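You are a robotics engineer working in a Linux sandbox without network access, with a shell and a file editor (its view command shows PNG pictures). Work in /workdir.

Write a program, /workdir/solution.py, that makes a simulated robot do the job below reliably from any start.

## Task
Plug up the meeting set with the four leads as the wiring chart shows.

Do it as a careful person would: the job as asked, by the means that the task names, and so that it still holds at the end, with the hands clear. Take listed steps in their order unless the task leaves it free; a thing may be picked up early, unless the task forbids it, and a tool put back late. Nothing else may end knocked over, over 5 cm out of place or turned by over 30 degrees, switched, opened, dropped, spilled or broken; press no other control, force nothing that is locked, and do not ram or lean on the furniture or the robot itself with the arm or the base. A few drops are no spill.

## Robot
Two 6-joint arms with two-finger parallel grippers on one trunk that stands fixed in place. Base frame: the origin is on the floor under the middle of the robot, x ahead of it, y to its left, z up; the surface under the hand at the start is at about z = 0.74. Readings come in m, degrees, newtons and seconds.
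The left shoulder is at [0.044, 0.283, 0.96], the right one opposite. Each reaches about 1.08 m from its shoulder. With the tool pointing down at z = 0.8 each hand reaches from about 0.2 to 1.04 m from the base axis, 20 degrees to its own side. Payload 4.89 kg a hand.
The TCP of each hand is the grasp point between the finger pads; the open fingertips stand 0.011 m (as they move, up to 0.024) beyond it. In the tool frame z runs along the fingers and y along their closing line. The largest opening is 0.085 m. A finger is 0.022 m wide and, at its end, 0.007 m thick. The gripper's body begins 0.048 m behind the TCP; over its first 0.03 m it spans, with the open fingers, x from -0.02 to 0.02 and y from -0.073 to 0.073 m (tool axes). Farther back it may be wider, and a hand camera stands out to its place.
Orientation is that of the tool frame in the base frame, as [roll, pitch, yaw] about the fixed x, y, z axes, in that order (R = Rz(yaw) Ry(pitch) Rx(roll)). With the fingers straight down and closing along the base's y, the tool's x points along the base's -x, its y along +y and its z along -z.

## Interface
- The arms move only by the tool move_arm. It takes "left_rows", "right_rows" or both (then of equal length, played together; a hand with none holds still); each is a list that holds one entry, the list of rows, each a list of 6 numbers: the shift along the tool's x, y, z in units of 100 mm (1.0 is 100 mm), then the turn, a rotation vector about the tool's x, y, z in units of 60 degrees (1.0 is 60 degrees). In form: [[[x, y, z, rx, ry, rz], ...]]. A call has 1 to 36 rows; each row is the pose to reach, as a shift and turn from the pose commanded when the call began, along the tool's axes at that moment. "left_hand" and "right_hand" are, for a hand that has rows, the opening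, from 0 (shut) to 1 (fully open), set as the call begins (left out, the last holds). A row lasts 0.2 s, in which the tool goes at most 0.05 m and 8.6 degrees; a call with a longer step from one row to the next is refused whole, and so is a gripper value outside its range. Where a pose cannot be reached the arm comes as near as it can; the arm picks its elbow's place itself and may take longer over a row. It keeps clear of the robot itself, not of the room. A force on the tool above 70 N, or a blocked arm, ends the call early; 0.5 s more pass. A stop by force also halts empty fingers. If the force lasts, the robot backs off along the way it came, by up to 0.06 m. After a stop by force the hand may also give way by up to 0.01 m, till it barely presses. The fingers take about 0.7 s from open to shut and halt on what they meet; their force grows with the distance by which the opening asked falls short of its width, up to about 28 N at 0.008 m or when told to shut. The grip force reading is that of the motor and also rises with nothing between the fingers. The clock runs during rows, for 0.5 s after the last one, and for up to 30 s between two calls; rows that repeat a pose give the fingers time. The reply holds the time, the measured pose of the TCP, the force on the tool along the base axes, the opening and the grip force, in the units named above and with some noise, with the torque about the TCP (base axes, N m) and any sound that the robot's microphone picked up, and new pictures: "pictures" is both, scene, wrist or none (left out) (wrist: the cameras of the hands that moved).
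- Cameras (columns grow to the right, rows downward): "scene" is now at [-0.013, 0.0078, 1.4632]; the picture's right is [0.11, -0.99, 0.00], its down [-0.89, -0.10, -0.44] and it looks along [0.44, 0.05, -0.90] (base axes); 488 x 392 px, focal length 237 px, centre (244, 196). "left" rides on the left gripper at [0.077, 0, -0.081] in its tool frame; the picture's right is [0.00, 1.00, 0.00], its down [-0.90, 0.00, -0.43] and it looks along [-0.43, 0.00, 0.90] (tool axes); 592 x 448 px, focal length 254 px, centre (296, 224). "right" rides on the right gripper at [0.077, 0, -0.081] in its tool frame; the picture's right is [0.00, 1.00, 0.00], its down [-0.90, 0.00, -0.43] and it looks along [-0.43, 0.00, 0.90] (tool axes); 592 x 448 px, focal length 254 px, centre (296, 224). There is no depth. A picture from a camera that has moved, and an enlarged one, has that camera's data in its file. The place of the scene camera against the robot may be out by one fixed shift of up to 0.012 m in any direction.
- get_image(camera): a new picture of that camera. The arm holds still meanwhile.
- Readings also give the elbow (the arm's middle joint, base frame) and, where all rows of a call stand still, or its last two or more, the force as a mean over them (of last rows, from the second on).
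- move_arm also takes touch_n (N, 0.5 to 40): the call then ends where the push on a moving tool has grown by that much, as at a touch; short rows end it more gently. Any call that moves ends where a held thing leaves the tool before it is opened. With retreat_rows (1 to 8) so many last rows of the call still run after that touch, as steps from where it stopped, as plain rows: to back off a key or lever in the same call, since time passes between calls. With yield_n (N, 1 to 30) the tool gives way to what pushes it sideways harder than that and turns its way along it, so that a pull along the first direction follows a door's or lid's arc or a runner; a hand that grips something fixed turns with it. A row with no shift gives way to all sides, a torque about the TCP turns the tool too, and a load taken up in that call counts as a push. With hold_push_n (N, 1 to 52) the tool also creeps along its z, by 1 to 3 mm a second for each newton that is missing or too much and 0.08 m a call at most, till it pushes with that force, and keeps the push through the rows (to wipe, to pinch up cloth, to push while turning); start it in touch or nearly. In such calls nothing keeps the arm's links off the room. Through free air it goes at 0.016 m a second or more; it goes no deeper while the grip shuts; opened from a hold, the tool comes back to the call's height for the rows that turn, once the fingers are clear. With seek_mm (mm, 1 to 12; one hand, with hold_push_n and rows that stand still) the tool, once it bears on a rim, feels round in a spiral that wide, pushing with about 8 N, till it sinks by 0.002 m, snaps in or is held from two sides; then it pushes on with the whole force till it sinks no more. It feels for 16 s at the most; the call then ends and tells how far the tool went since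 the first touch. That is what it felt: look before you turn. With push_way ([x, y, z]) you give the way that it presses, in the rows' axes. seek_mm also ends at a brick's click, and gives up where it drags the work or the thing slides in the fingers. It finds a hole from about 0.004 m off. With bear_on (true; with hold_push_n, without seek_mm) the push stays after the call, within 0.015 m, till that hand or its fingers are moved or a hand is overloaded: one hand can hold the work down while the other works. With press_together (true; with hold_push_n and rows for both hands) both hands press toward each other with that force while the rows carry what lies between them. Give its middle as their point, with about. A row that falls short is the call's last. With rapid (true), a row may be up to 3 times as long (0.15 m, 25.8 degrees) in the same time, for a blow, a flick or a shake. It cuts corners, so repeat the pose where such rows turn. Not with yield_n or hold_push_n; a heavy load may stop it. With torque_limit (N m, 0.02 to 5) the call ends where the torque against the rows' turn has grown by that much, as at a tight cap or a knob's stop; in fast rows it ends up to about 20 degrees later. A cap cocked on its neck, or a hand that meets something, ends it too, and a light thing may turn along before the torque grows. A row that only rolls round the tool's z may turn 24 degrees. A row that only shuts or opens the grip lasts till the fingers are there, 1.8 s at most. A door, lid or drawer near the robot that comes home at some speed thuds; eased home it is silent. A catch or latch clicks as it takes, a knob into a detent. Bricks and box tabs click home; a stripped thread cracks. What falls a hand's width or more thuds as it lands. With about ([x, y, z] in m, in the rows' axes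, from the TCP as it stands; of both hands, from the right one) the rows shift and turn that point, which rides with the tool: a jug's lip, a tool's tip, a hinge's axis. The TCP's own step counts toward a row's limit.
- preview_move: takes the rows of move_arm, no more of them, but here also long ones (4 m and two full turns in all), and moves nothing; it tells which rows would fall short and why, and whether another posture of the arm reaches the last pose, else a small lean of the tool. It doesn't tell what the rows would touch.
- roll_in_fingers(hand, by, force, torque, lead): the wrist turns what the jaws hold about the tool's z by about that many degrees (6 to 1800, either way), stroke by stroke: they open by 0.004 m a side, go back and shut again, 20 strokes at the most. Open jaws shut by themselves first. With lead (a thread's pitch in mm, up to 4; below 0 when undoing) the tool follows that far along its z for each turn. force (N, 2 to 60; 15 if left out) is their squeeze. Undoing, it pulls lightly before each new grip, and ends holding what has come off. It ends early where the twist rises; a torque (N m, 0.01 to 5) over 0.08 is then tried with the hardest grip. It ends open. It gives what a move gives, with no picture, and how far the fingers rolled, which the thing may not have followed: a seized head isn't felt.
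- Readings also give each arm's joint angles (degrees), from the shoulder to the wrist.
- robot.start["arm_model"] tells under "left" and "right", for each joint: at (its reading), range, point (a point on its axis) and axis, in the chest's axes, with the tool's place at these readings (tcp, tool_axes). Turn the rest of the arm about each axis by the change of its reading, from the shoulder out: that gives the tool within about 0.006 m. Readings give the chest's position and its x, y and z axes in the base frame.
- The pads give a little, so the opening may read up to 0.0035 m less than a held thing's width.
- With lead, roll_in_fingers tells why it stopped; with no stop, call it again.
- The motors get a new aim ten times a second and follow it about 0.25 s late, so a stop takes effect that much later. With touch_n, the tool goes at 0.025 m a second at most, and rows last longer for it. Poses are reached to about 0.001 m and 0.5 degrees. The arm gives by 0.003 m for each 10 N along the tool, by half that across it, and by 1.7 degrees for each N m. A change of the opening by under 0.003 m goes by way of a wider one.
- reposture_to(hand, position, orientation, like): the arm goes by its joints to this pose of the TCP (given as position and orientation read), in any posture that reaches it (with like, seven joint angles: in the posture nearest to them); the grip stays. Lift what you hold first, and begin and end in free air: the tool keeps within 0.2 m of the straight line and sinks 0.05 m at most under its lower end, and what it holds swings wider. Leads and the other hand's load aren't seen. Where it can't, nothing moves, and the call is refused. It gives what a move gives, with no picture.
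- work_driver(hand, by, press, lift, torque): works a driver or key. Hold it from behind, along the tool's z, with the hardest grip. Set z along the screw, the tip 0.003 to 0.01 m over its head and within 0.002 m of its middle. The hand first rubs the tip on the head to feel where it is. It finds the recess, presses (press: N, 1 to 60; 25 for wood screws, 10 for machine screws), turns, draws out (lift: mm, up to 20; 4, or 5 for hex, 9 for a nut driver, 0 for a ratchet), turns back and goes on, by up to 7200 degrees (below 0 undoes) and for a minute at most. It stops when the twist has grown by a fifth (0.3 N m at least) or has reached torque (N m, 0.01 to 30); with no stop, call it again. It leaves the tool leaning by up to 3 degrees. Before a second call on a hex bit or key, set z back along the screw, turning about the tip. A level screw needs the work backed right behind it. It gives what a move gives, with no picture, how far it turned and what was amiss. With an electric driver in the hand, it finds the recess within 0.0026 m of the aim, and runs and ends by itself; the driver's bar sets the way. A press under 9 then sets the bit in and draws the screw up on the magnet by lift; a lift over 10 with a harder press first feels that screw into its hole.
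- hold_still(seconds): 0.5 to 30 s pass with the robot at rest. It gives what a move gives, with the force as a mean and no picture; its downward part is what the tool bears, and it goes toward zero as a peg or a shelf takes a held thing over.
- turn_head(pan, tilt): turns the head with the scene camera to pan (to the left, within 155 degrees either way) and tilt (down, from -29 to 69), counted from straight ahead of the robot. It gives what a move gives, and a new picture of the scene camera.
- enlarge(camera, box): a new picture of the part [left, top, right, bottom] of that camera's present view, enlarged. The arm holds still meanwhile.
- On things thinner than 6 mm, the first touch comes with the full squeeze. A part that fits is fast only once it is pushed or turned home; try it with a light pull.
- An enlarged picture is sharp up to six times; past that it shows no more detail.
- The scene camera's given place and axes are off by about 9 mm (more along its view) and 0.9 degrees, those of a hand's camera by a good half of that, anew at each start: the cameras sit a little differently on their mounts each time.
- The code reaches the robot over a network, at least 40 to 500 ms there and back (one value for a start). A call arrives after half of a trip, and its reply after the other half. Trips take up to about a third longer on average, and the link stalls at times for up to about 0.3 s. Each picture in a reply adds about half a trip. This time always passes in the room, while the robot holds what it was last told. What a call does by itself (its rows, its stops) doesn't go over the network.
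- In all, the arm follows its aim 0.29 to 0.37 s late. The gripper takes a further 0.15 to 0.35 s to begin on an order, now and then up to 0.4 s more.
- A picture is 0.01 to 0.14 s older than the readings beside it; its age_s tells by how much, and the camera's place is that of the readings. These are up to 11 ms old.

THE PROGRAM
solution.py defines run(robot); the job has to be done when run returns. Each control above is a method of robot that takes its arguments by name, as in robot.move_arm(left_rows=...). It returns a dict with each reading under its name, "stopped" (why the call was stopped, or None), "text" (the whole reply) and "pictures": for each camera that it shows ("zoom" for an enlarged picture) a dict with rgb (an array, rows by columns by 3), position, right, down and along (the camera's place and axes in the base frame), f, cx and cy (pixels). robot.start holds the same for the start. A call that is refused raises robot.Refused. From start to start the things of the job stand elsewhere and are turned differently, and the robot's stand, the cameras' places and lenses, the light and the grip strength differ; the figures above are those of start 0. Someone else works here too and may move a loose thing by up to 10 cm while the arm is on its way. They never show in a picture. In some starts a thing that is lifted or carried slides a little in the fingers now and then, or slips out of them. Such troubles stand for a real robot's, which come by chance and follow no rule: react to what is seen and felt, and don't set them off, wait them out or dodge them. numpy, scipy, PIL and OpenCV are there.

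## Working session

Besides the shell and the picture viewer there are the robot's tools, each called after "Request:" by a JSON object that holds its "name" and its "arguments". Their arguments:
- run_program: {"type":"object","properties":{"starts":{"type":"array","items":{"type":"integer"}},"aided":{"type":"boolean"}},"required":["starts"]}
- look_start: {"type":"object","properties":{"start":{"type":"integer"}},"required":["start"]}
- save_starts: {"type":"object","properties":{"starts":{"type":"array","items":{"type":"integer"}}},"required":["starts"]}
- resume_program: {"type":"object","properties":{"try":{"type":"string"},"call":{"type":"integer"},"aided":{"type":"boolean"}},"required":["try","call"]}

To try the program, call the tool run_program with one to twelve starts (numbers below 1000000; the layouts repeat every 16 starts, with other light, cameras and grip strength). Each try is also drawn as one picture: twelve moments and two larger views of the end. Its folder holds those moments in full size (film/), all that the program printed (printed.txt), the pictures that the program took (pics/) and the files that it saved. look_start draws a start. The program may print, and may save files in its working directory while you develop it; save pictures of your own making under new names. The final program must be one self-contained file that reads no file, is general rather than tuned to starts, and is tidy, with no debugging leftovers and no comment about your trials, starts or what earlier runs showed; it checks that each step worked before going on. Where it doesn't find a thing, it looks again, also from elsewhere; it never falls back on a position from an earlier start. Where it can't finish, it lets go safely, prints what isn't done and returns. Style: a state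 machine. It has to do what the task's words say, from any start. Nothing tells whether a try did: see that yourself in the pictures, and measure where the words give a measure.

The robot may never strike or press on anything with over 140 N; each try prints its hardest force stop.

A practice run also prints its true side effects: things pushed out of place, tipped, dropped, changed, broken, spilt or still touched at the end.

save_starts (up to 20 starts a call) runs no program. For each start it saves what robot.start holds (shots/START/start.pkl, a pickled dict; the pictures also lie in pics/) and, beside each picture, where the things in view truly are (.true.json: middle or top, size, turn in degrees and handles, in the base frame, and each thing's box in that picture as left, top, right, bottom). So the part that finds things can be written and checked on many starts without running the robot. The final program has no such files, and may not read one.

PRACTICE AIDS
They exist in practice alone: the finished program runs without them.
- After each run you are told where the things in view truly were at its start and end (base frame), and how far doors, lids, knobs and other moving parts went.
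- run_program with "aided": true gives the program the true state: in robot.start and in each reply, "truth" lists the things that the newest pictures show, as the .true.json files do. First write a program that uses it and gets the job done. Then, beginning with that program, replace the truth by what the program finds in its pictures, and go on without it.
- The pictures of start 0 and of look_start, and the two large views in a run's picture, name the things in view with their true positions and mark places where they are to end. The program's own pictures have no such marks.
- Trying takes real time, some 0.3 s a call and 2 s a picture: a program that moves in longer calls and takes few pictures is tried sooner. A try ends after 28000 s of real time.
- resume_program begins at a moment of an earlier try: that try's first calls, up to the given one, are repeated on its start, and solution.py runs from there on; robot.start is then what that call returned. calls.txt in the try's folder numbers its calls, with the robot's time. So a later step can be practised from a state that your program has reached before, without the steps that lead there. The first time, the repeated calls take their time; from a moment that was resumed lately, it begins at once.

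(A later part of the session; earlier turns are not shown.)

Request:
{"name": "run_program", "arguments": {"starts": [20,21,22,23,24,25,26,27,28,29,30,31], "aided": true}}

```text
start 20: the program ran to its end; ended at 60 s after 21 calls; force stops 0; side effects: none; picture: runs/010_start20/film.png
truly, at the start (base frame, m): blue lead middle [0.415, 0.112, 0.743]; blue plug middle [0.524, 0.145, 0.746], turned -97.0 degrees; blue plug middle [0.51, 0.056, 0.746], turned -94.0 degrees; yellow lead middle [0.358, 0.124, 0.744]; yellow plug middle [0.442, 0.193, 0.745], turned -78.0 degrees; yellow plug middle [0.47, 0.105, 0.746], turned -75.0 degrees; red lead middle [0.364, -0.091, 0.743]; red plug middle [0.467, -0.048, 0.745], turned -92.0 degrees; red plug middle [0.464, -0.138, 0.745], turned -91.0 degrees; green lead middle [0.348, -0.034, 0.744]; green plug middle [0.454, -0.002, 0.746], turned -97.0 degrees; green plug middle [0.442, -0.092, 0.746], turned -97.0 degrees; wiring chart middle [0.786, 0.067, 0.873], turned -85.0 degrees; grey travel mouse middle [0.61, -0.395, 0.751], turned -82.0 degrees; blue mailer left inner wall middle [0.443, -0.401, 0.741], turned to 0.0 degrees (shut 90.0, open 0.0); blue mailer left wall top middle [0.443, -0.435, 0.741], turned to 0.0 degrees (shut 90.0, open 0.0)
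truly, at the end (base frame, m): blue lead middle [0.415, 0.112, 0.743]; blue plug middle [0.524, 0.145, 0.746], turned -97.0 degrees; blue plug middle [0.51, 0.056, 0.746], turned -94.0 degrees; yellow lead middle [0.358, 0.124, 0.744]; yellow plug middle [0.442, 0.193, 0.745], turned -78.0 degrees; yellow plug middle [0.47, 0.105, 0.746], turned -75.0 degrees; red lead middle [0.364, -0.091, 0.743]; red plug middle [0.467, -0.048, 0.745], turned -92.0 degrees; red plug middle [0.464, -0.138, 0.745], turned -91.0 degrees; green lead middle [0.348, -0.034, 0.744]; green plug middle [0.454, -0.002, 0.746], turned -97.0 degrees; green plug middle [0.442, -0.092, 0.746], turned -97.0 degrees; blue mailer left inner wall middle [0.443, -0.401, 0.741], turned to 0.0 degrees (shut 90.0, open 0.0); blue mailer left wall top middle [0.443, -0.435, 0.741], turned to 0.0 degrees (shut 90.0, open 0.0); grey travel mouse middle [0.61, -0.395, 0.751], turned -82.0 degrees; blue mailer left outer wall middle [0.443, -0.47, 0.741], turned to -0.0 degrees (shut 90.0, open 0.0)
truly, parts that move: blue mailer left inner wall turns from 90 (shut) to 0 (open) degrees: 0 at the start, 0 to 0 on the way, 0 at the end; blue mailer left wall top turns from 90 (shut) to 0 (open) degrees: 0 at the start, 0 to 0 on the way, 0 at the end; blue mailer front wall turns from 90 (shut) to 0 (open) degrees: 0 at the start, 0 to 0 on the way, 0 at the end; blue mailer left front ear turns from 90 (shut) to 0 (open) degrees: -0 at the start, -0 to -0 on the way, -0 at the end; blue mailer left outer wall turns from 90 (shut) to 0 (open) degrees: -0 at the start, -0 to -0 on the way, -0 at the end

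start 21: the program ran to its end; ended at 50 s after 21 calls; force stops 0; side effects: none; picture: runs/010_start21/film.png
truly, at the start (base frame, m): blue lead middle [0.449, 0.208, 0.743]; blue plug middle [0.559, 0.228, 0.746], turned -103.0 degrees; blue plug middle [0.539, 0.141, 0.746], turned -103.0 degrees; yellow lead middle [0.407, 0.288, 0.744]; yellow plug middle [0.517, 0.293, 0.745], turned -111.0 degrees; yellow plug middle [0.484, 0.209, 0.746], turned -111.0 degrees; red lead middle [0.419, -0.281, 0.743]; red plug middle [0.495, -0.201, 0.745], turned -67.0 degrees; red plug middle [0.53, -0.284, 0.745], turned -67.0 degrees; green lead middle [0.466, -0.001, 0.743]; green plug middle [0.575, 0.017, 0.746], turned -105.0 degrees; green plug middle [0.552, -0.07, 0.746], turned -105.0 degrees; grey travel mouse middle [0.66, -0.395, 0.751], turned -82.0 degrees; wiring chart middle [0.871, -0.071, 0.873], turned -82.0 degrees; blue mailer left inner wall middle [0.493, -0.401, 0.741], turned to 0.0 degrees (shut 90.0, open 0.0); blue mailer left back ear middle [0.582, -0.479, 0.741], turned to 0.0 degrees (shut 90.0, open 0.0)
truly, at the end (base frame, m): blue lead middle [0.449, 0.208, 0.743]; blue plug middle [0.559, 0.228, 0.746], turned -103.0 degrees; blue plug middle [0.539, 0.141, 0.746], turned -103.0 degrees; yellow lead middle [0.407, 0.288, 0.744]; yellow plug middle [0.517, 0.293, 0.745], turned -111.0 degrees; yellow plug middle [0.484, 0.209, 0.746], turned -111.0 degrees; red lead middle [0.419, -0.281, 0.743]; red plug middle [0.495, -0.201, 0.745], turned -67.0 degrees; red plug middle [0.53, -0.284, 0.745], turned -67.0 degrees; green lead middle [0.466, -0.001, 0.743]; green plug middle [0.575, 0.017, 0.746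], turned -105.0 degrees; green plug middle [0.552, -0.07, 0.746], turned -105.0 degrees; blue mailer left inner wall middle [0.493, -0.401, 0.741], turned to 0.0 degrees (shut 90.0, open 0.0); blue mailer left wall top middle [0.493, -0.435, 0.741], turned to 0.0 degrees (shut 90.0, open 0.0); grey travel mouse middle [0.66, -0.395, 0.751], turned -82.0 degrees; blue mailer left outer wall middle [0.493, -0.47, 0.741], turned to -0.0 degrees (shut 90.0, open 0.0)
truly, parts that move: blue mailer left inner wall turns from 90 (shut) to 0 (open) degrees: 0 at the start, 0 to 0 on the way, 0 at the end; blue mailer left back ear turns from 90 (shut) to 0 (open) degrees: 0 at the start, 0 to 0 on the way, 0 at the end; blue mailer front wall turns from 90 (shut) to 0 (open) degrees: 0 at the start, 0 to 0 on the way, 0 at the end; blue mailer left front ear turns from 90 (shut) to 0 (open) degrees: -0 at the start, -0 to -0 on the way, -0 at the end; blue mailer left outer wall turns from 90 (shut) to 0 (open) degrees: -0 at the start, -0 to -0 on the way, -0 at the end; blue mailer left wall top turns from 90 (shut) to 0 (open) degrees: 0 at the start, 0 to 0 on the way, 0 at the end

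start 22: the program ran to its end; ended at 51 s after 21 calls; force stops 0; side effects: none; picture: runs/010_start22/film.png
truly, at the start (base frame, m): blue lead middle [0.351, 0.03, 0.743]; blue plug middle [0.42, 0.118, 0.746], turned -62.0 degrees; blue plug middle [0.463, 0.039, 0.746], turned -63.0 degrees; yellow lead middle [0.366, 0.301, 0.742]; yellow plug middle [0.473, 0.275, 0.745], turned -128.0 degrees; yellow plug middle [0.419, 0.203, 0.745], turned -127.0 degrees; red lead middle [0.409, -0.221, 0.743]; red plug middle [0.519, -0.204, 0.745], turned -105.0 degrees; red plug middle [0.496, -0.291, 0.745], turned -105.0 degrees; green lead middle [0.366, -0.082, 0.743]; green plug middle [0.473, -0.078, 0.746], turned -111.0 degrees; green plug middle [0.449, -0.151, 0.746], turned -108.0 degrees; wiring chart middle [0.831, 0.009, 0.873], turned -97.0 degrees; grey travel mouse middle [0.61, -0.445, 0.751], turned -82.0 degrees; blue mailer left inner wall middle [0.443, -0.451, 0.741], turned to 0.0 degrees (shut 90.0, open 0.0); blue mailer left wall top middle [0.443, -0.485, 0.741], turned to 0.0 degrees (shut 90.0, open 0.0)
truly, at the end (base frame, m): blue lead middle [0.351, 0.03, 0.743]; blue plug middle [0.42, 0.118, 0.746], turned -62.0 degrees; blue plug middle [0.463, 0.039, 0.746], turned -63.0 degrees; yellow lead middle [0.366, 0.301, 0.742]; yellow plug middle [0.473, 0.275, 0.745], turned -128.0 degrees; yellow plug middle [0.419, 0.203, 0.745], turned -127.0 degrees; red lead middle [0.409, -0.221, 0.743]; red plug middle [0.519, -0.204, 0.745], turned -105.0 degrees; red plug middle [0.496, -0.291, 0.745], turned -105.0 degrees; green lead middle [0.366, -0.082, 0.743]; green plug middle [0.473, -0.078, 0.746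], turned -111.0 degrees; green plug middle [0.449, -0.151, 0.746], turned -108.0 degrees; blue mailer left inner wall middle [0.443, -0.451, 0.741], turned to 0.0 degrees (shut 90.0, open 0.0); blue mailer left wall top middle [0.443, -0.485, 0.741], turned to 0.0 degrees (shut 90.0, open 0.0); grey travel mouse middle [0.61, -0.445, 0.751], turned -82.0 degrees; blue mailer left outer wall middle [0.443, -0.52, 0.741], turned to -0.0 degrees (shut 90.0, open 0.0)
truly, parts that move: blue mailer left inner wall turns from 90 (shut) to 0 (open) degrees: 0 at the start, 0 to 0 on the way, 0 at the end; blue mailer left wall top turns from 90 (shut) to 0 (open) degrees: 0 at the start, 0 to 0 on the way, 0 at the end; blue mailer left outer wall turns from 90 (shut) to 0 (open) degrees: -0 at the start, -0 to -0 on the way, -0 at the end; blue mailer left front ear turns from 90 (shut) to 0 (open) degrees: -0 at the start, -0 to -0 on the way, -0 at the end

start 23: the program ran to its end; ended at 52 s after 21 calls; force stops 0; side effects: none; picture: runs/010_start23/film.png
truly, at the start (base frame, m): blue lead middle [0.464, 0.006, 0.743]; blue plug middle [0.563, 0.06, 0.746], turned -85.0 degrees; blue plug middle [0.57, -0.03, 0.746], turned -85.0 degrees; yellow lead middle [0.427, 0.232, 0.743]; yellow plug middle [0.528, 0.276, 0.745], turned -90.0 degrees; yellow plug middle [0.527, 0.186, 0.745], turned -90.0 degrees; red lead middle [0.43, -0.319, 0.743]; red plug middle [0.52, -0.254, 0.745], turned -78.0 degrees; red plug middle [0.538, -0.342, 0.745], turned -78.0 degrees; green lead middle [0.448, -0.128, 0.743]; green plug middle [0.547, -0.078, 0.746], turned -87.0 degrees; green plug middle [0.552, -0.168, 0.746], turned -87.0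 degrees; grey travel mouse middle [0.66, -0.445, 0.751], turned -82.0 degrees; blue mailer left inner wall middle [0.493, -0.451, 0.741], turned to 0.0 degrees (shut 90.0, open 0.0); blue mailer left wall top middle [0.493, -0.485, 0.741], turned to 0.0 degrees (shut 90.0, open 0.0); blue mailer left back ear middle [0.582, -0.529, 0.741], turned to 0.0 degrees (shut 90.0, open 0.0)
truly, at the end (base frame, m): blue lead middle [0.464, 0.006, 0.743]; blue plug middle [0.563, 0.06, 0.746], turned -85.0 degrees; blue plug middle [0.57, -0.03, 0.746], turned -85.0 degrees; yellow lead middle [0.427, 0.232, 0.743]; yellow plug middle [0.528, 0.276, 0.745], turned -90.0 degrees; yellow plug middle [0.527, 0.186, 0.745], turned -90.0 degrees; red lead middle [0.43, -0.319, 0.743]; red plug middle [0.52, -0.254, 0.745], turned -78.0 degrees; red plug middle [0.538, -0.342, 0.745], turned -78.0 degrees; green lead middle [0.448, -0.128, 0.743]; green plug middle [0.547, -0.078, 0.746], turned -87.0 degrees; green plug middle [0.552, -0.168, 0.746], turned -87.0 degrees; blue mailer left inner wall middle [0.493, -0.451, 0.741], turned to 0.0 degrees (shut 90.0, open 0.0); blue mailer left wall top middle [0.493, -0.485, 0.741], turned to 0.0 degrees (shut 90.0, open 0.0); grey travel mouse middle [0.66, -0.445, 0.751], turned -82.0 degrees; blue mailer left outer wall middle [0.493, -0.52, 0.741], turned to -0.0 degrees (shut 90.0, open 0.0)
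truly, parts that move: blue mailer left inner wall turns from 90 (shut) to 0 (open) degrees: 0 at the start, 0 to 0 on the way, 0 at the end; blue mailer left wall top turns from 90 (shut) to 0 (open) degrees: 0 at the start, 0 to 0 on the way, 0 at the end; blue mailer left back ear turns from 90 (shut) to 0 (open) degrees: 0 at the start, 0 to 0 on the way, 0 at the end; blue mailer left front ear turns from 90 (shut) to 0 (open) degrees: -0 at the start, -0 to -0 on the way, -0 at the end; blue mailer front wall turns from 90 (shut) to 0 (open) degrees: 0 at the start, 0 to 0 on the way, 0 at the end; blue mailer left outer wall turns from 90 (shut) to 0 (open) degrees: -0 at the start, -0 to -0 on the way, -0 at the end

start 24: the program ran to its end; ended at 52 s after 21 calls; force stops 0; side effects: none; picture: runs/010_start24/film.png
truly, at the start (base frame, m): blue lead middle [0.463, -0.183, 0.744]; blue plug middle [0.551, -0.121, 0.746], turned -76.0 degrees; blue plug middle [0.573, -0.208, 0.746], turned -76.0 degrees; yellow lead middle [0.426, 0.11, 0.743]; yellow plug middle [0.505, 0.188, 0.745], turned -69.0 degrees; yellow plug middle [0.537, 0.104, 0.745], turned -69.0 degrees; red lead middle [0.457, -0.289, 0.743]; red plug middle [0.568, -0.298, 0.745], turned -119.0 degrees; red plug middle [0.525, -0.377, 0.745], turned -119.0 degrees; green lead middle [0.371, -0.098, 0.743]; green plug middle [0.472, -0.053, 0.746], turned -90.0 degrees; green plug middle [0.473, -0.143, 0.746], turned -90.0 degrees; blue mailer left inner wall middle [0.493, -0.551, 0.741], turned to 0.0 degrees (shut 90.0, open 0.0); blue mailer left wall top middle [0.493, -0.585, 0.741], turned to 0.0 degrees (shut 90.0, open 0.0); grey travel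 mouse middle [0.66, -0.545, 0.751], turned -82.0 degrees; blue mailer left outer wall middle [0.493, -0.62, 0.741], turned to -0.0 degrees (shut 90.0, open 0.0)
truly, at the end (base frame, m): blue lead middle [0.463, -0.183, 0.744]; blue plug middle [0.551, -0.121, 0.746], turned -76.0 degrees; blue plug middle [0.573, -0.208, 0.746], turned -76.0 degrees; yellow lead middle [0.426, 0.11, 0.743]; yellow plug middle [0.505, 0.188, 0.745], turned -69.0 degrees; yellow plug middle [0.537, 0.104, 0.745], turned -69.0 degrees; red lead middle [0.457, -0.289, 0.743]; red plug middle [0.568, -0.298, 0.745], turned -119.0 degrees; red plug middle [0.525, -0.377, 0.745], turned -119.0 degrees; green lead middle [0.371, -0.098, 0.743]; green plug middle [0.472, -0.053, 0.746], turned -90.0 degrees; green plug middle [0.473, -0.143, 0.746], turned -90.0 degrees; blue mailer left inner wall middle [0.493, -0.551, 0.741], turned to 0.0 degrees (shut 90.0, open 0.0); blue mailer left wall top middle [0.493, -0.585, 0.741], turned to 0.0 degrees (shut 90.0, open 0.0); grey travel mouse middle [0.66, -0.545, 0.751], turned -82.0 degrees; blue mailer left outer wall middle [0.493, -0.62, 0.741], turned to -0.0 degrees (shut 90.0, open 0.0)
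truly, parts that move: blue mailer left inner wall turns from 90 (shut) to 0 (open) degrees: 0 at the start, 0 to 0 on the way, 0 at the end; blue mailer left wall top turns from 90 (shut) to 0 (open) degrees: 0 at the start, 0 to 0 on the way, 0 at the end; blue mailer left outer wall turns from 90 (shut) to 0 (open) degrees: -0 at the start, -0 to -0 on the way, -0 at the end; blue mailer left front ear turns from 90 (shut) to 0 (open) degrees: -0 at the start, -0 to -0 on the way, -0 at the end

start 25: the program ran to its end; ended at 64 s after 21 calls; force stops 0; side effects: none; picture: runs/010_start25/film.png
truly, at the start (base frame, m): blue lead middle [0.333, -0.098, 0.744]; blue plug middle [0.443, -0.075, 0.747], turned -101.0 degrees; blue plug middle [0.424, -0.163, 0.746], turned -102.0 degrees; yellow lead middle [0.383, 0.19, 0.743]; yellow plug middle [0.492, 0.168, 0.745], turned -125.0 degrees; yellow plug middle [0.439, 0.095, 0.745], turned -125.0 degrees; red lead middle [0.387, -0.348, 0.743]; red plug middle [0.481, -0.289, 0.745], turned -82.0 degrees; red plug middle [0.494, -0.378, 0.745], turned -82.0 degrees; green lead middle [0.408, -0.069, 0.743]; green plug middle [0.493, 0.002, 0.746], turned -74.0 degrees; green plug middle [0.518, -0.084, 0.746], turned -74.0 degrees; grey travel mouse middle [0.61, -0.495, 0.751], turned -82.0 degrees; blue mailer left inner wall middle [0.443, -0.501, 0.741], turned to 0.0 degrees (shut 90.0, open 0.0); blue mailer left back ear middle [0.532, -0.579, 0.741], turned to 0.0 degrees (shut 90.0, open 0.0); blue mailer left lid wing middle [0.623, -0.59, 0.741], turned to 0.0 degrees (shut 90.0, open 0.0)
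truly, at the end (base frame, m): blue lead middle [0.333, -0.098, 0.744]; blue plug middle [0.443, -0.075, 0.747], turned -101.0 degrees; blue plug middle [0.424, -0.163, 0.746], turned -102.0 degrees; yellow lead middle [0.383, 0.19, 0.743]; yellow plug middle [0.492, 0.168, 0.745], turned -125.0 degrees; yellow plug middle [0.439, 0.095, 0.745], turned -125.0 degrees; red lead middle [0.387, -0.348, 0.743]; red plug middle [0.481, -0.289, 0.745], turned -82.0 degrees; red plug middle [0.494, -0.378, 0.745], turned -82.0 degrees; green lead middle [0.408, -0.069, 0.743]; green plug middle [0.493, 0.002, 0.746], turned -74.0 degrees; green plug middle [0.518, -0.084, 0.746], turned -74.0 degrees; blue mailer left inner wall middle [0.443, -0.501, 0.741], turned to 0.0 degrees (shut 90.0, open 0.0); blue mailer left wall top middle [0.443, -0.535, 0.741], turned to 0.0 degrees (shut 90.0, open 0.0); grey travel mouse middle [0.61, -0.495, 0.751], turned -82.0 degrees; blue mailer left outer wall middle [0.443, -0.57, 0.741], turned to -0.0 degrees (shut 90.0, open 0.0)
truly, parts that move: blue mailer left inner wall turns from 90 (shut) to 0 (open) degrees: 0 at the start, 0 to 0 on the way, 0 at the end; blue mailer left back ear turns from 90 (shut) to 0 (open) degrees: 0 at the start, 0 to 0 on the way, 0 at the end; blue mailer left lid wing turns from 90 (shut) to 0 (open) degrees: 0 at the start, 0 to 0 on the way, 0 at the end; blue mailer left wall top turns from 90 (shut) to 0 (open) degrees: 0 at the start, 0 to 0 on the way, 0 at the end; blue mailer left outer wall turns from 90 (shut) to 0 (open) degrees: -0 at the start, -0 to -0 on the way, -0 at the end; blue mailer left front ear turns from 90 (shut) to 0 (open) degrees: -0 at the start, -0 to -0 on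 the way, -0 at the end

start 26: the program ran to its end; ended at 54 s after 21 calls; force stops 0; side effects: none; picture: runs/010_start26/film.png
truly, at the start (base frame, m): blue lead middle [0.453, -0.032, 0.743]; blue plug middle [0.553, 0.019, 0.746], turned -86.0 degrees; blue plug middle [0.559, -0.07, 0.746], turned -86.0 degrees; yellow lead middle [0.377, 0.062, 0.743]; yellow plug middle [0.449, 0.146, 0.745], turned -64.0 degrees; yellow plug middle [0.488, 0.065, 0.745], turned -64.0 degrees; red lead middle [0.322, -0.215, 0.741]; red plug middle [0.433, -0.209, 0.745], turned -111.0 degrees; red plug middle [0.401, -0.293, 0.745], turned -111.0 degrees; green lead middle [0.469, -0.267, 0.748]; green plug middle [0.529, -0.173, 0.746], turned -59.0 degrees; green plug middle [0.575, -0.25, 0.746], turned -59.0 degrees; grey travel mouse middle [0.66, -0.545, 0.751], turned -82.0 degrees; blue mailer left back ear middle [0.582, -0.629, 0.741], turned to 0.0 degrees (shut 90.0, open 0.0); blue mailer left lid wing middle [0.673, -0.64, 0.741], turned to 0.0 degrees (shut 90.0, open 0.0); blue mailer left inner wall middle [0.493, -0.551, 0.741], turned to 0.0 degrees (shut 90.0, open 0.0)
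truly, at the end (base frame, m): blue lead middle [0.453, -0.032, 0.743]; blue plug middle [0.553, 0.019, 0.746], turned -86.0 degrees; blue plug middle [0.559, -0.07, 0.746], turned -86.0 degrees; yellow lead middle [0.377, 0.062, 0.743]; yellow plug middle [0.449, 0.146, 0.745], turned -64.0 degrees; yellow plug middle [0.488, 0.065, 0.745], turned -64.0 degrees; red lead middle [0.322, -0.215, 0.741]; red plug middle [0.433, -0.209, 0.745], turned -111.0 degrees; red plug middle [0.401, -0.293, 0.745], turned -111.0 degrees; green lead middle [0.469, -0.267, 0.748]; green plug middle [0.529, -0.173, 0.746], turned -59.0 degrees; green plug middle [0.575, -0.25, 0.746], turned -59.0 degrees; blue mailer left inner wall middle [0.493, -0.551, 0.741], turned to 0.0 degrees (shut 90.0, open 0.0); blue mailer left wall top middle [0.493, -0.585, 0.741], turned to 0.0 degrees (shut 90.0, open 0.0); grey travel mouse middle [0.66, -0.545, 0.751], turned -82.0 degrees; blue mailer left outer wall middle [0.493, -0.62, 0.741], turned to -0.0 degrees (shut 90.0, open 0.0)
truly, parts that move: blue mailer left back ear turns from 90 (shut) to 0 (open) degrees: 0 at the start, 0 to 0 on the way, 0 at the end; blue mailer left lid wing turns from 90 (shut) to 0 (open) degrees: 0 at the start, 0 to 0 on the way, 0 at the end; blue mailer left inner wall turns from 90 (shut) to 0 (open) degrees: 0 at the start, 0 to 0 on the way, 0 at the end; blue mailer left front ear turns from 90 (shut) to 0 (open) degrees: -0 at the start, -0 to -0 on the way, -0 at the end; blue mailer left wall top turns from 90 (shut) to 0 (open) degrees: 0 at the start, 0 to 0 on the way, 0 at the end; blue mailer left outer wall turns from 90 (shut) to 0 (open) degrees: -0 at the start, -0 to -0 on the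 way, -0 at the end

start 27: the program ran to its end; ended at 51 s after 21 calls; force stops 0; side effects: none; picture: runs/010_start27/film.png
truly, at the start (base frame, m): blue lead middle [0.35, -0.011, 0.743]; blue plug middle [0.451, 0.038, 0.746], turned -87.0 degrees; blue plug middle [0.456, -0.051, 0.746], turned -88.0 degrees; yellow lead middle [0.319, 0.139, 0.743]; yellow plug middle [0.416, 0.191, 0.745], turned -86.0 degrees; yellow plug middle [0.423, 0.101, 0.745], turned -86.0 degrees; red lead middle [0.315, -0.158, 0.743]; red plug middle [0.426, -0.163, 0.745], turned -116.0 degrees; red plug middle [0.385, -0.243, 0.745], turned -116.0 degrees; green lead middle [0.287, -0.034, 0.744]; green plug middle [0.392, -0.002, 0.746], turned -99.0 degrees; green plug middle [0.382, -0.094, 0.746], turned -97.0 degrees; wiring chart middle [0.789, -0.122, 0.873], turned -91.0 degrees; grey travel mouse middle [0.56, -0.495, 0.751], turned -82.0 degrees; blue mailer left inner wall middle [0.393, -0.501, 0.741], turned to 0.0 degrees (shut 90.0, open 0.0); blue mailer left lid wing middle [0.573, -0.589, 0.741], turned to 0.0 degrees (shut 90.0, open 0.0)
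truly, at the end (base frame, m): blue lead middle [0.35, -0.011, 0.743]; blue plug middle [0.451, 0.038, 0.746], turned -87.0 degrees; blue plug middle [0.456, -0.051, 0.746], turned -88.0 degrees; yellow lead middle [0.319, 0.139, 0.743]; yellow plug middle [0.416, 0.191, 0.745], turned -86.0 degrees; yellow plug middle [0.423, 0.101, 0.745], turned -86.0 degrees; red lead middle [0.315, -0.158, 0.743]; red plug middle [0.426, -0.163, 0.745], turned -116.0 degrees; red plug middle [0.385, -0.243, 0.745], turned -116.0 degrees; green lead middle [0.287, -0.034, 0.744]; green plug middle [0.392, -0.002, 0.746], turned -99.0 degrees; green plug middle [0.382, -0.094, 0.746], turned -97.0 degrees; blue mailer left inner wall middle [0.393, -0.501, 0.741], turned to 0.0 degrees (shut 90.0, open 0.0); blue mailer left wall top middle [0.393, -0.535, 0.741], turned to 0.0 degrees (shut 90.0, open 0.0); grey travel mouse middle [0.56, -0.495, 0.751], turned -82.0 degrees; blue mailer left outer wall middle [0.393, -0.57, 0.741], turned to -0.0 degrees (shut 90.0, open 0.0)
truly, parts that move: blue mailer left inner wall turns from 90 (shut) to 0 (open) degrees: 0 at the start, 0 to 0 on the way, 0 at the end; blue mailer left lid wing turns from 90 (shut) to 0 (open) degrees: 0 at the start, 0 to 0 on the way, 0 at the end; blue mailer left wall top turns from 90 (shut) to 0 (open) degrees: 0 at the start, 0 to 0 on the way, 0 at the end; blue mailer left outer wall turns from 90 (shut) to 0 (open) degrees: -0 at the start, -0 to -0 on the way, -0 at the end; blue mailer left back ear turns from 90 (shut) to 0 (open) degrees: 0 at the start, 0 to 0 on the way, 0 at the end

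start 28: the program ran to its end; ended at 50 s after 21 calls; force stops 0; side effects: none; picture: runs/010_start28/film.png
truly, at the start (base frame, m): blue lead middle [0.35, 0.017, 0.743]; blue plug middle [0.457, 0.052, 0.746], turned -95.0 degrees; blue plug middle [0.448, -0.038, 0.746], turned -95.0 degrees; yellow lead middle [0.228, 0.083, 0.742]; yellow plug middle [0.337, 0.105, 0.745], turned -103.0 degrees; yellow plug middle [0.316, 0.016, 0.746], turned -102.0 degrees; red lead middle [0.362, -0.263, 0.743]; red plug middle [0.47, -0.288, 0.745], turned -125.0 degrees; red plug middle [0.415, -0.36, 0.745], turned -127.0 degrees; green lead middle [0.359, -0.191, 0.745]; green plug middle [0.415, -0.097, 0.746], turned -56.0 degrees; green plug middle [0.469, -0.171, 0.746], turned -57.0 degrees; grey travel mouse middle [0.56, -0.495, 0.751], turned -82.0 degrees; blue mailer left inner wall middle [0.393, -0.501, 0.741], turned to 0.0 degrees (shut 90.0, open 0.0); blue mailer left wall top middle [0.393, -0.535, 0.741], turned to 0.0 degrees (shut 90.0, open 0.0); blue mailer left back ear middle [0.482, -0.579, 0.741], turned to 0.0 degrees (shut 90.0, open 0.0)
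truly, at the end (base frame, m): blue lead middle [0.35, 0.017, 0.743]; blue plug middle [0.457, 0.052, 0.746], turned -95.0 degrees; blue plug middle [0.448, -0.038, 0.746], turned -95.0 degrees; yellow lead middle [0.228, 0.083, 0.742]; yellow plug middle [0.337, 0.105, 0.745], turned -103.0 degrees; yellow plug middle [0.316, 0.016, 0.746], turned -102.0 degrees; red lead middle [0.362, -0.263, 0.743]; red plug middle [0.47, -0.288, 0.745], turned -125.0 degrees; red plug middle [0.415, -0.36, 0.745], turned -127.0 degrees; green lead middle [0.359, -0.191, 0.745]; green plug middle [0.415, -0.097, 0.746], turned -56.0 degrees; green plug middle [0.469, -0.171, 0.746], turned -57.0 degrees; blue mailer left inner wall middle [0.393, -0.501, 0.741], turned to 0.0 degrees (shut 90.0, open 0.0); blue mailer left wall top middle [0.393, -0.535, 0.741], turned to 0.0 degrees (shut 90.0, open 0.0); grey travel mouse middle [0.56, -0.495, 0.751], turned -82.0 degrees; blue mailer left outer wall middle [0.393, -0.57, 0.741], turned to -0.0 degrees (shut 90.0, open 0.0)
truly, parts that move: blue mailer left inner wall turns from 90 (shut) to 0 (open) degrees: 0 at the start, 0 to 0 on the way, 0 at the end; blue mailer left wall top turns from 90 (shut) to 0 (open) degrees: 0 at the start, 0 to 0 on the way, 0 at the end; blue mailer left back ear turns from 90 (shut) to 0 (open) degrees: 0 at the start, 0 to 0 on the way, 0 at the end; blue mailer left outer wall turns from 90 (shut) to 0 (open) degrees: -0 at the start, -0 to -0 on the way, -0 at the end

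start 29: the program ran to its end; ended at 49 s after 21 calls; force stops 0; side effects: none; picture: runs/010_start29/film.png
truly, at the start (base frame, m): blue lead middle [0.381, 0.052, 0.743]; blue plug middle [0.485, 0.095, 0.746], turned -91.0 degrees; blue plug middle [0.483, 0.005, 0.746], turned -91.0 degrees; yellow lead middle [0.369, 0.208, 0.743]; yellow plug middle [0.468, 0.258, 0.745], turned -87.0 degrees; yellow plug middle [0.472, 0.168, 0.745], turned -87.0 degrees; red lead middle [0.309, -0.21, 0.743]; red plug middle [0.421, -0.213, 0.746], turned -113.0 degrees; red plug middle [0.382, -0.293, 0.745], turned -115.0 degrees; green lead middle [0.417, -0.147, 0.743]; green plug middle [0.494, -0.068, 0.746], turned -68.0 degrees; green plug middle [0.529, -0.15, 0.746], turned -69.0 degrees; wiring chart middle [0.82, -0.096, 0.873], turned -92.0 degrees; grey travel mouse middle [0.61, -0.445, 0.751], turned -82.0 degrees; blue mailer left inner wall middle [0.443, -0.451, 0.741], turned to 0.0 degrees (shut 90.0, open 0.0)
truly, at the end (base frame, m): blue lead middle [0.381, 0.052, 0.743]; blue plug middle [0.485, 0.095, 0.746], turned -91.0 degrees; blue plug middle [0.483, 0.005, 0.746], turned -91.0 degrees; yellow lead middle [0.369, 0.208, 0.743]; yellow plug middle [0.468, 0.258, 0.745], turned -87.0 degrees; yellow plug middle [0.472, 0.168, 0.745], turned -87.0 degrees; red lead middle [0.309, -0.21, 0.743]; red plug middle [0.421, -0.213, 0.746], turned -113.0 degrees; red plug middle [0.382, -0.293, 0.745], turned -115.0 degrees; green lead middle [0.417, -0.147, 0.743]; green plug middle [0.494, -0.068, 0.746], turned -68.0 degrees; green plug middle [0.529, -0.15, 0.746], turned -69.0 degrees; blue mailer left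 inner wall middle [0.443, -0.451, 0.741], turned to 0.0 degrees (shut 90.0, open 0.0); blue mailer left wall top middle [0.443, -0.485, 0.741], turned to 0.0 degrees (shut 90.0, open 0.0); grey travel mouse middle [0.61, -0.445, 0.751], turned -82.0 degrees; blue mailer left outer wall middle [0.443, -0.52, 0.741], turned to -0.0 degrees (shut 90.0, open 0.0)
truly, parts that move: blue mailer left inner wall turns from 90 (shut) to 0 (open) degrees: 0 at the start, 0 to 0 on the way, 0 at the end; blue mailer left front ear turns from 90 (shut) to 0 (open) degrees: -0 at the start, -0 to -0 on the way, -0 at the end; blue mailer left outer wall turns from 90 (shut) to 0 (open) degrees: -0 at the start, -0 to -0 on the way, -0 at the end; blue mailer left wall top turns from 90 (shut) to 0 (open) degrees: 0 at the start, 0 to 0 on the way, 0 at the end

start 30: the program ran to its end; ended at 50 s after 21 calls; force stops 0; side effects: none; picture: runs/010_start30/film.png
truly, at the start (base frame, m): blue lead middle [0.403, 0.121, 0.744]; blue plug middle [0.508, 0.159, 0.746], turned -94.0 degrees; blue plug middle [0.503, 0.07, 0.746], turned -93.0 degrees; yellow lead middle [0.362, 0.169, 0.743]; yellow plug middle [0.468, 0.199, 0.745], turned -97.0 degrees; yellow plug middle [0.456, 0.11, 0.745], turned -99.0 degrees; red lead middle [0.403, -0.154, 0.743]; red plug middle [0.5, -0.09, 0.745], turned -89.0 degrees; red plug middle [0.502, -0.18, 0.745], turned -89.0 degrees; green lead middle [0.329, -0.042, 0.743]; green plug middle [0.433, -0.005, 0.746], turned -94.0 degrees; green plug middle [0.427, -0.094, 0.746], turned -94.0 degrees; grey travel mouse middle [0.61, -0.395, 0.751], turned -82.0 degrees; blue mailer left inner wall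 middle [0.443, -0.401, 0.741], turned to 0.0 degrees (shut 90.0, open 0.0); blue mailer left wall top middle [0.443, -0.435, 0.741], turned to 0.0 degrees (shut 90.0, open 0.0); wiring chart middle [0.802, 0.042, 0.873], turned -98.0 degrees
truly, at the end (base frame, m): blue lead middle [0.403, 0.121, 0.744]; blue plug middle [0.508, 0.159, 0.746], turned -94.0 degrees; blue plug middle [0.503, 0.07, 0.746], turned -93.0 degrees; yellow lead middle [0.362, 0.169, 0.743]; yellow plug middle [0.468, 0.199, 0.745], turned -97.0 degrees; yellow plug middle [0.456, 0.11, 0.745], turned -99.0 degrees; red lead middle [0.403, -0.154, 0.743]; red plug middle [0.5, -0.09, 0.745], turned -89.0 degrees; red plug middle [0.502, -0.18, 0.745], turned -89.0 degrees; green lead middle [0.329, -0.042, 0.743]; green plug middle [0.433, -0.005, 0.746], turned -94.0 degrees; green plug middle [0.427, -0.094, 0.746], turned -94.0 degrees; blue mailer left inner wall middle [0.443, -0.401, 0.741], turned to 0.0 degrees (shut 90.0, open 0.0); blue mailer left wall top middle [0.443, -0.435, 0.741], turned to 0.0 degrees (shut 90.0, open 0.0); grey travel mouse middle [0.61, -0.395, 0.751], turned -82.0 degrees; blue mailer left outer wall middle [0.443, -0.47, 0.741], turned to -0.0 degrees (shut 90.0, open 0.0)
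truly, parts that move: blue mailer left inner wall turns from 90 (shut) to 0 (open) degrees: 0 at the start, 0 to 0 on the way, 0 at the end; blue mailer left wall top turns from 90 (shut) to 0 (open) degrees: 0 at the start, 0 to 0 on the way, 0 at the end; blue mailer front wall turns from 90 (shut) to 0 (open) degrees: 0 at the start, 0 to 0 on the way, 0 at the end; blue mailer left front ear turns from 90 (shut) to 0 (open) degrees: -0 at the start, -0 to -0 on the way, -0 at the end; blue mailer left outer wall turns from 90 (shut) to 0 (open) degrees: -0 at the start, -0 to -0 on the way, -0 at the end

start 31: the program ran to its end; ended at 54 s after 21 calls; force stops 0; side effects: none; picture: runs/010_start31/film.png
truly, at the start (base frame, m): blue lead middle [0.35, -0.006, 0.743]; blue plug middle [0.453, 0.038, 0.746], turned -90.0 degrees; blue plug middle [0.452, -0.052, 0.746], turned -90.0 degrees; yellow lead middle [0.286, 0.175, 0.743]; yellow plug middle [0.395, 0.162, 0.745], turned -121.0 degrees; yellow plug middle [0.349, 0.084, 0.745], turned -121.0 degrees; red lead middle [0.271, -0.343, 0.743]; red plug middle [0.368, -0.29, 0.745], turned -86.0 degrees; red plug middle [0.375, -0.38, 0.745], turned -86.0 degrees; green lead middle [0.319, -0.147, 0.743]; green plug middle [0.429, -0.147, 0.746], turned -114.0 degrees; green plug middle [0.393, -0.23, 0.746], turned -114.0 degrees; grey travel mouse middle [0.56, -0.545, 0.751], turned -82.0 degrees; wiring chart middle [0.765, -0.064, 0.873], turned -97.0 degrees; blue mailer left lid wing middle [0.573, -0.639, 0.741], turned to 0.0 degrees (shut 90.0, open 0.0); blue mailer left back ear middle [0.482, -0.629, 0.741], turned to 0.0 degrees (shut 90.0, open 0.0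)
truly, at the end (base frame, m): blue lead middle [0.35, -0.006, 0.743]; blue plug middle [0.453, 0.038, 0.746], turned -90.0 degrees; blue plug middle [0.452, -0.052, 0.746], turned -90.0 degrees; yellow lead middle [0.286, 0.175, 0.743]; yellow plug middle [0.395, 0.162, 0.745], turned -121.0 degrees; yellow plug middle [0.349, 0.084, 0.745], turned -121.0 degrees; red lead middle [0.271, -0.343, 0.743]; red plug middle [0.368, -0.29, 0.745], turned -86.0 degrees; red plug middle [0.375, -0.38, 0.745], turned -86.0 degrees; green lead middle [0.319, -0.147, 0.743]; green plug middle [0.429, -0.147, 0.746], turned -114.0 degrees; green plug middle [0.393, -0.23, 0.746], turned -114.0 degrees; blue mailer left inner wall middle [0.393, -0.551, 0.741], turned to 0.0 degrees (shut 90.0, open 0.0); blue mailer left wall top middle [0.393, -0.585, 0.741], turned to 0.0 degrees (shut 90.0, open 0.0); grey travel mouse middle [0.56, -0.545, 0.751], turned -82.0 degrees; blue mailer left outer wall middle [0.393, -0.62, 0.741], turned to -0.0 degrees (shut 90.0, open 0.0)
truly, parts that move: blue mailer left lid wing turns from 90 (shut) to 0 (open) degrees: 0 at the start, 0 to 0 on the way, 0 at the end; blue mailer left back ear turns from 90 (shut) to 0 (open) degrees: 0 at the start, 0 to 0 on the way, 0 at the end; blue mailer left inner wall turns from 90 (shut) to 0 (open) degrees: 0 at the start, 0 to 0 on the way, 0 at the end; blue mailer left wall top turns from 90 (shut) to 0 (open) degrees: 0 at the start, 0 to 0 on the way, 0 at the end; blue mailer left outer wall turns from 90 (shut) to 0 (open) degrees: -0 at the start, -0 to -0 on the way, -0 at the end
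```

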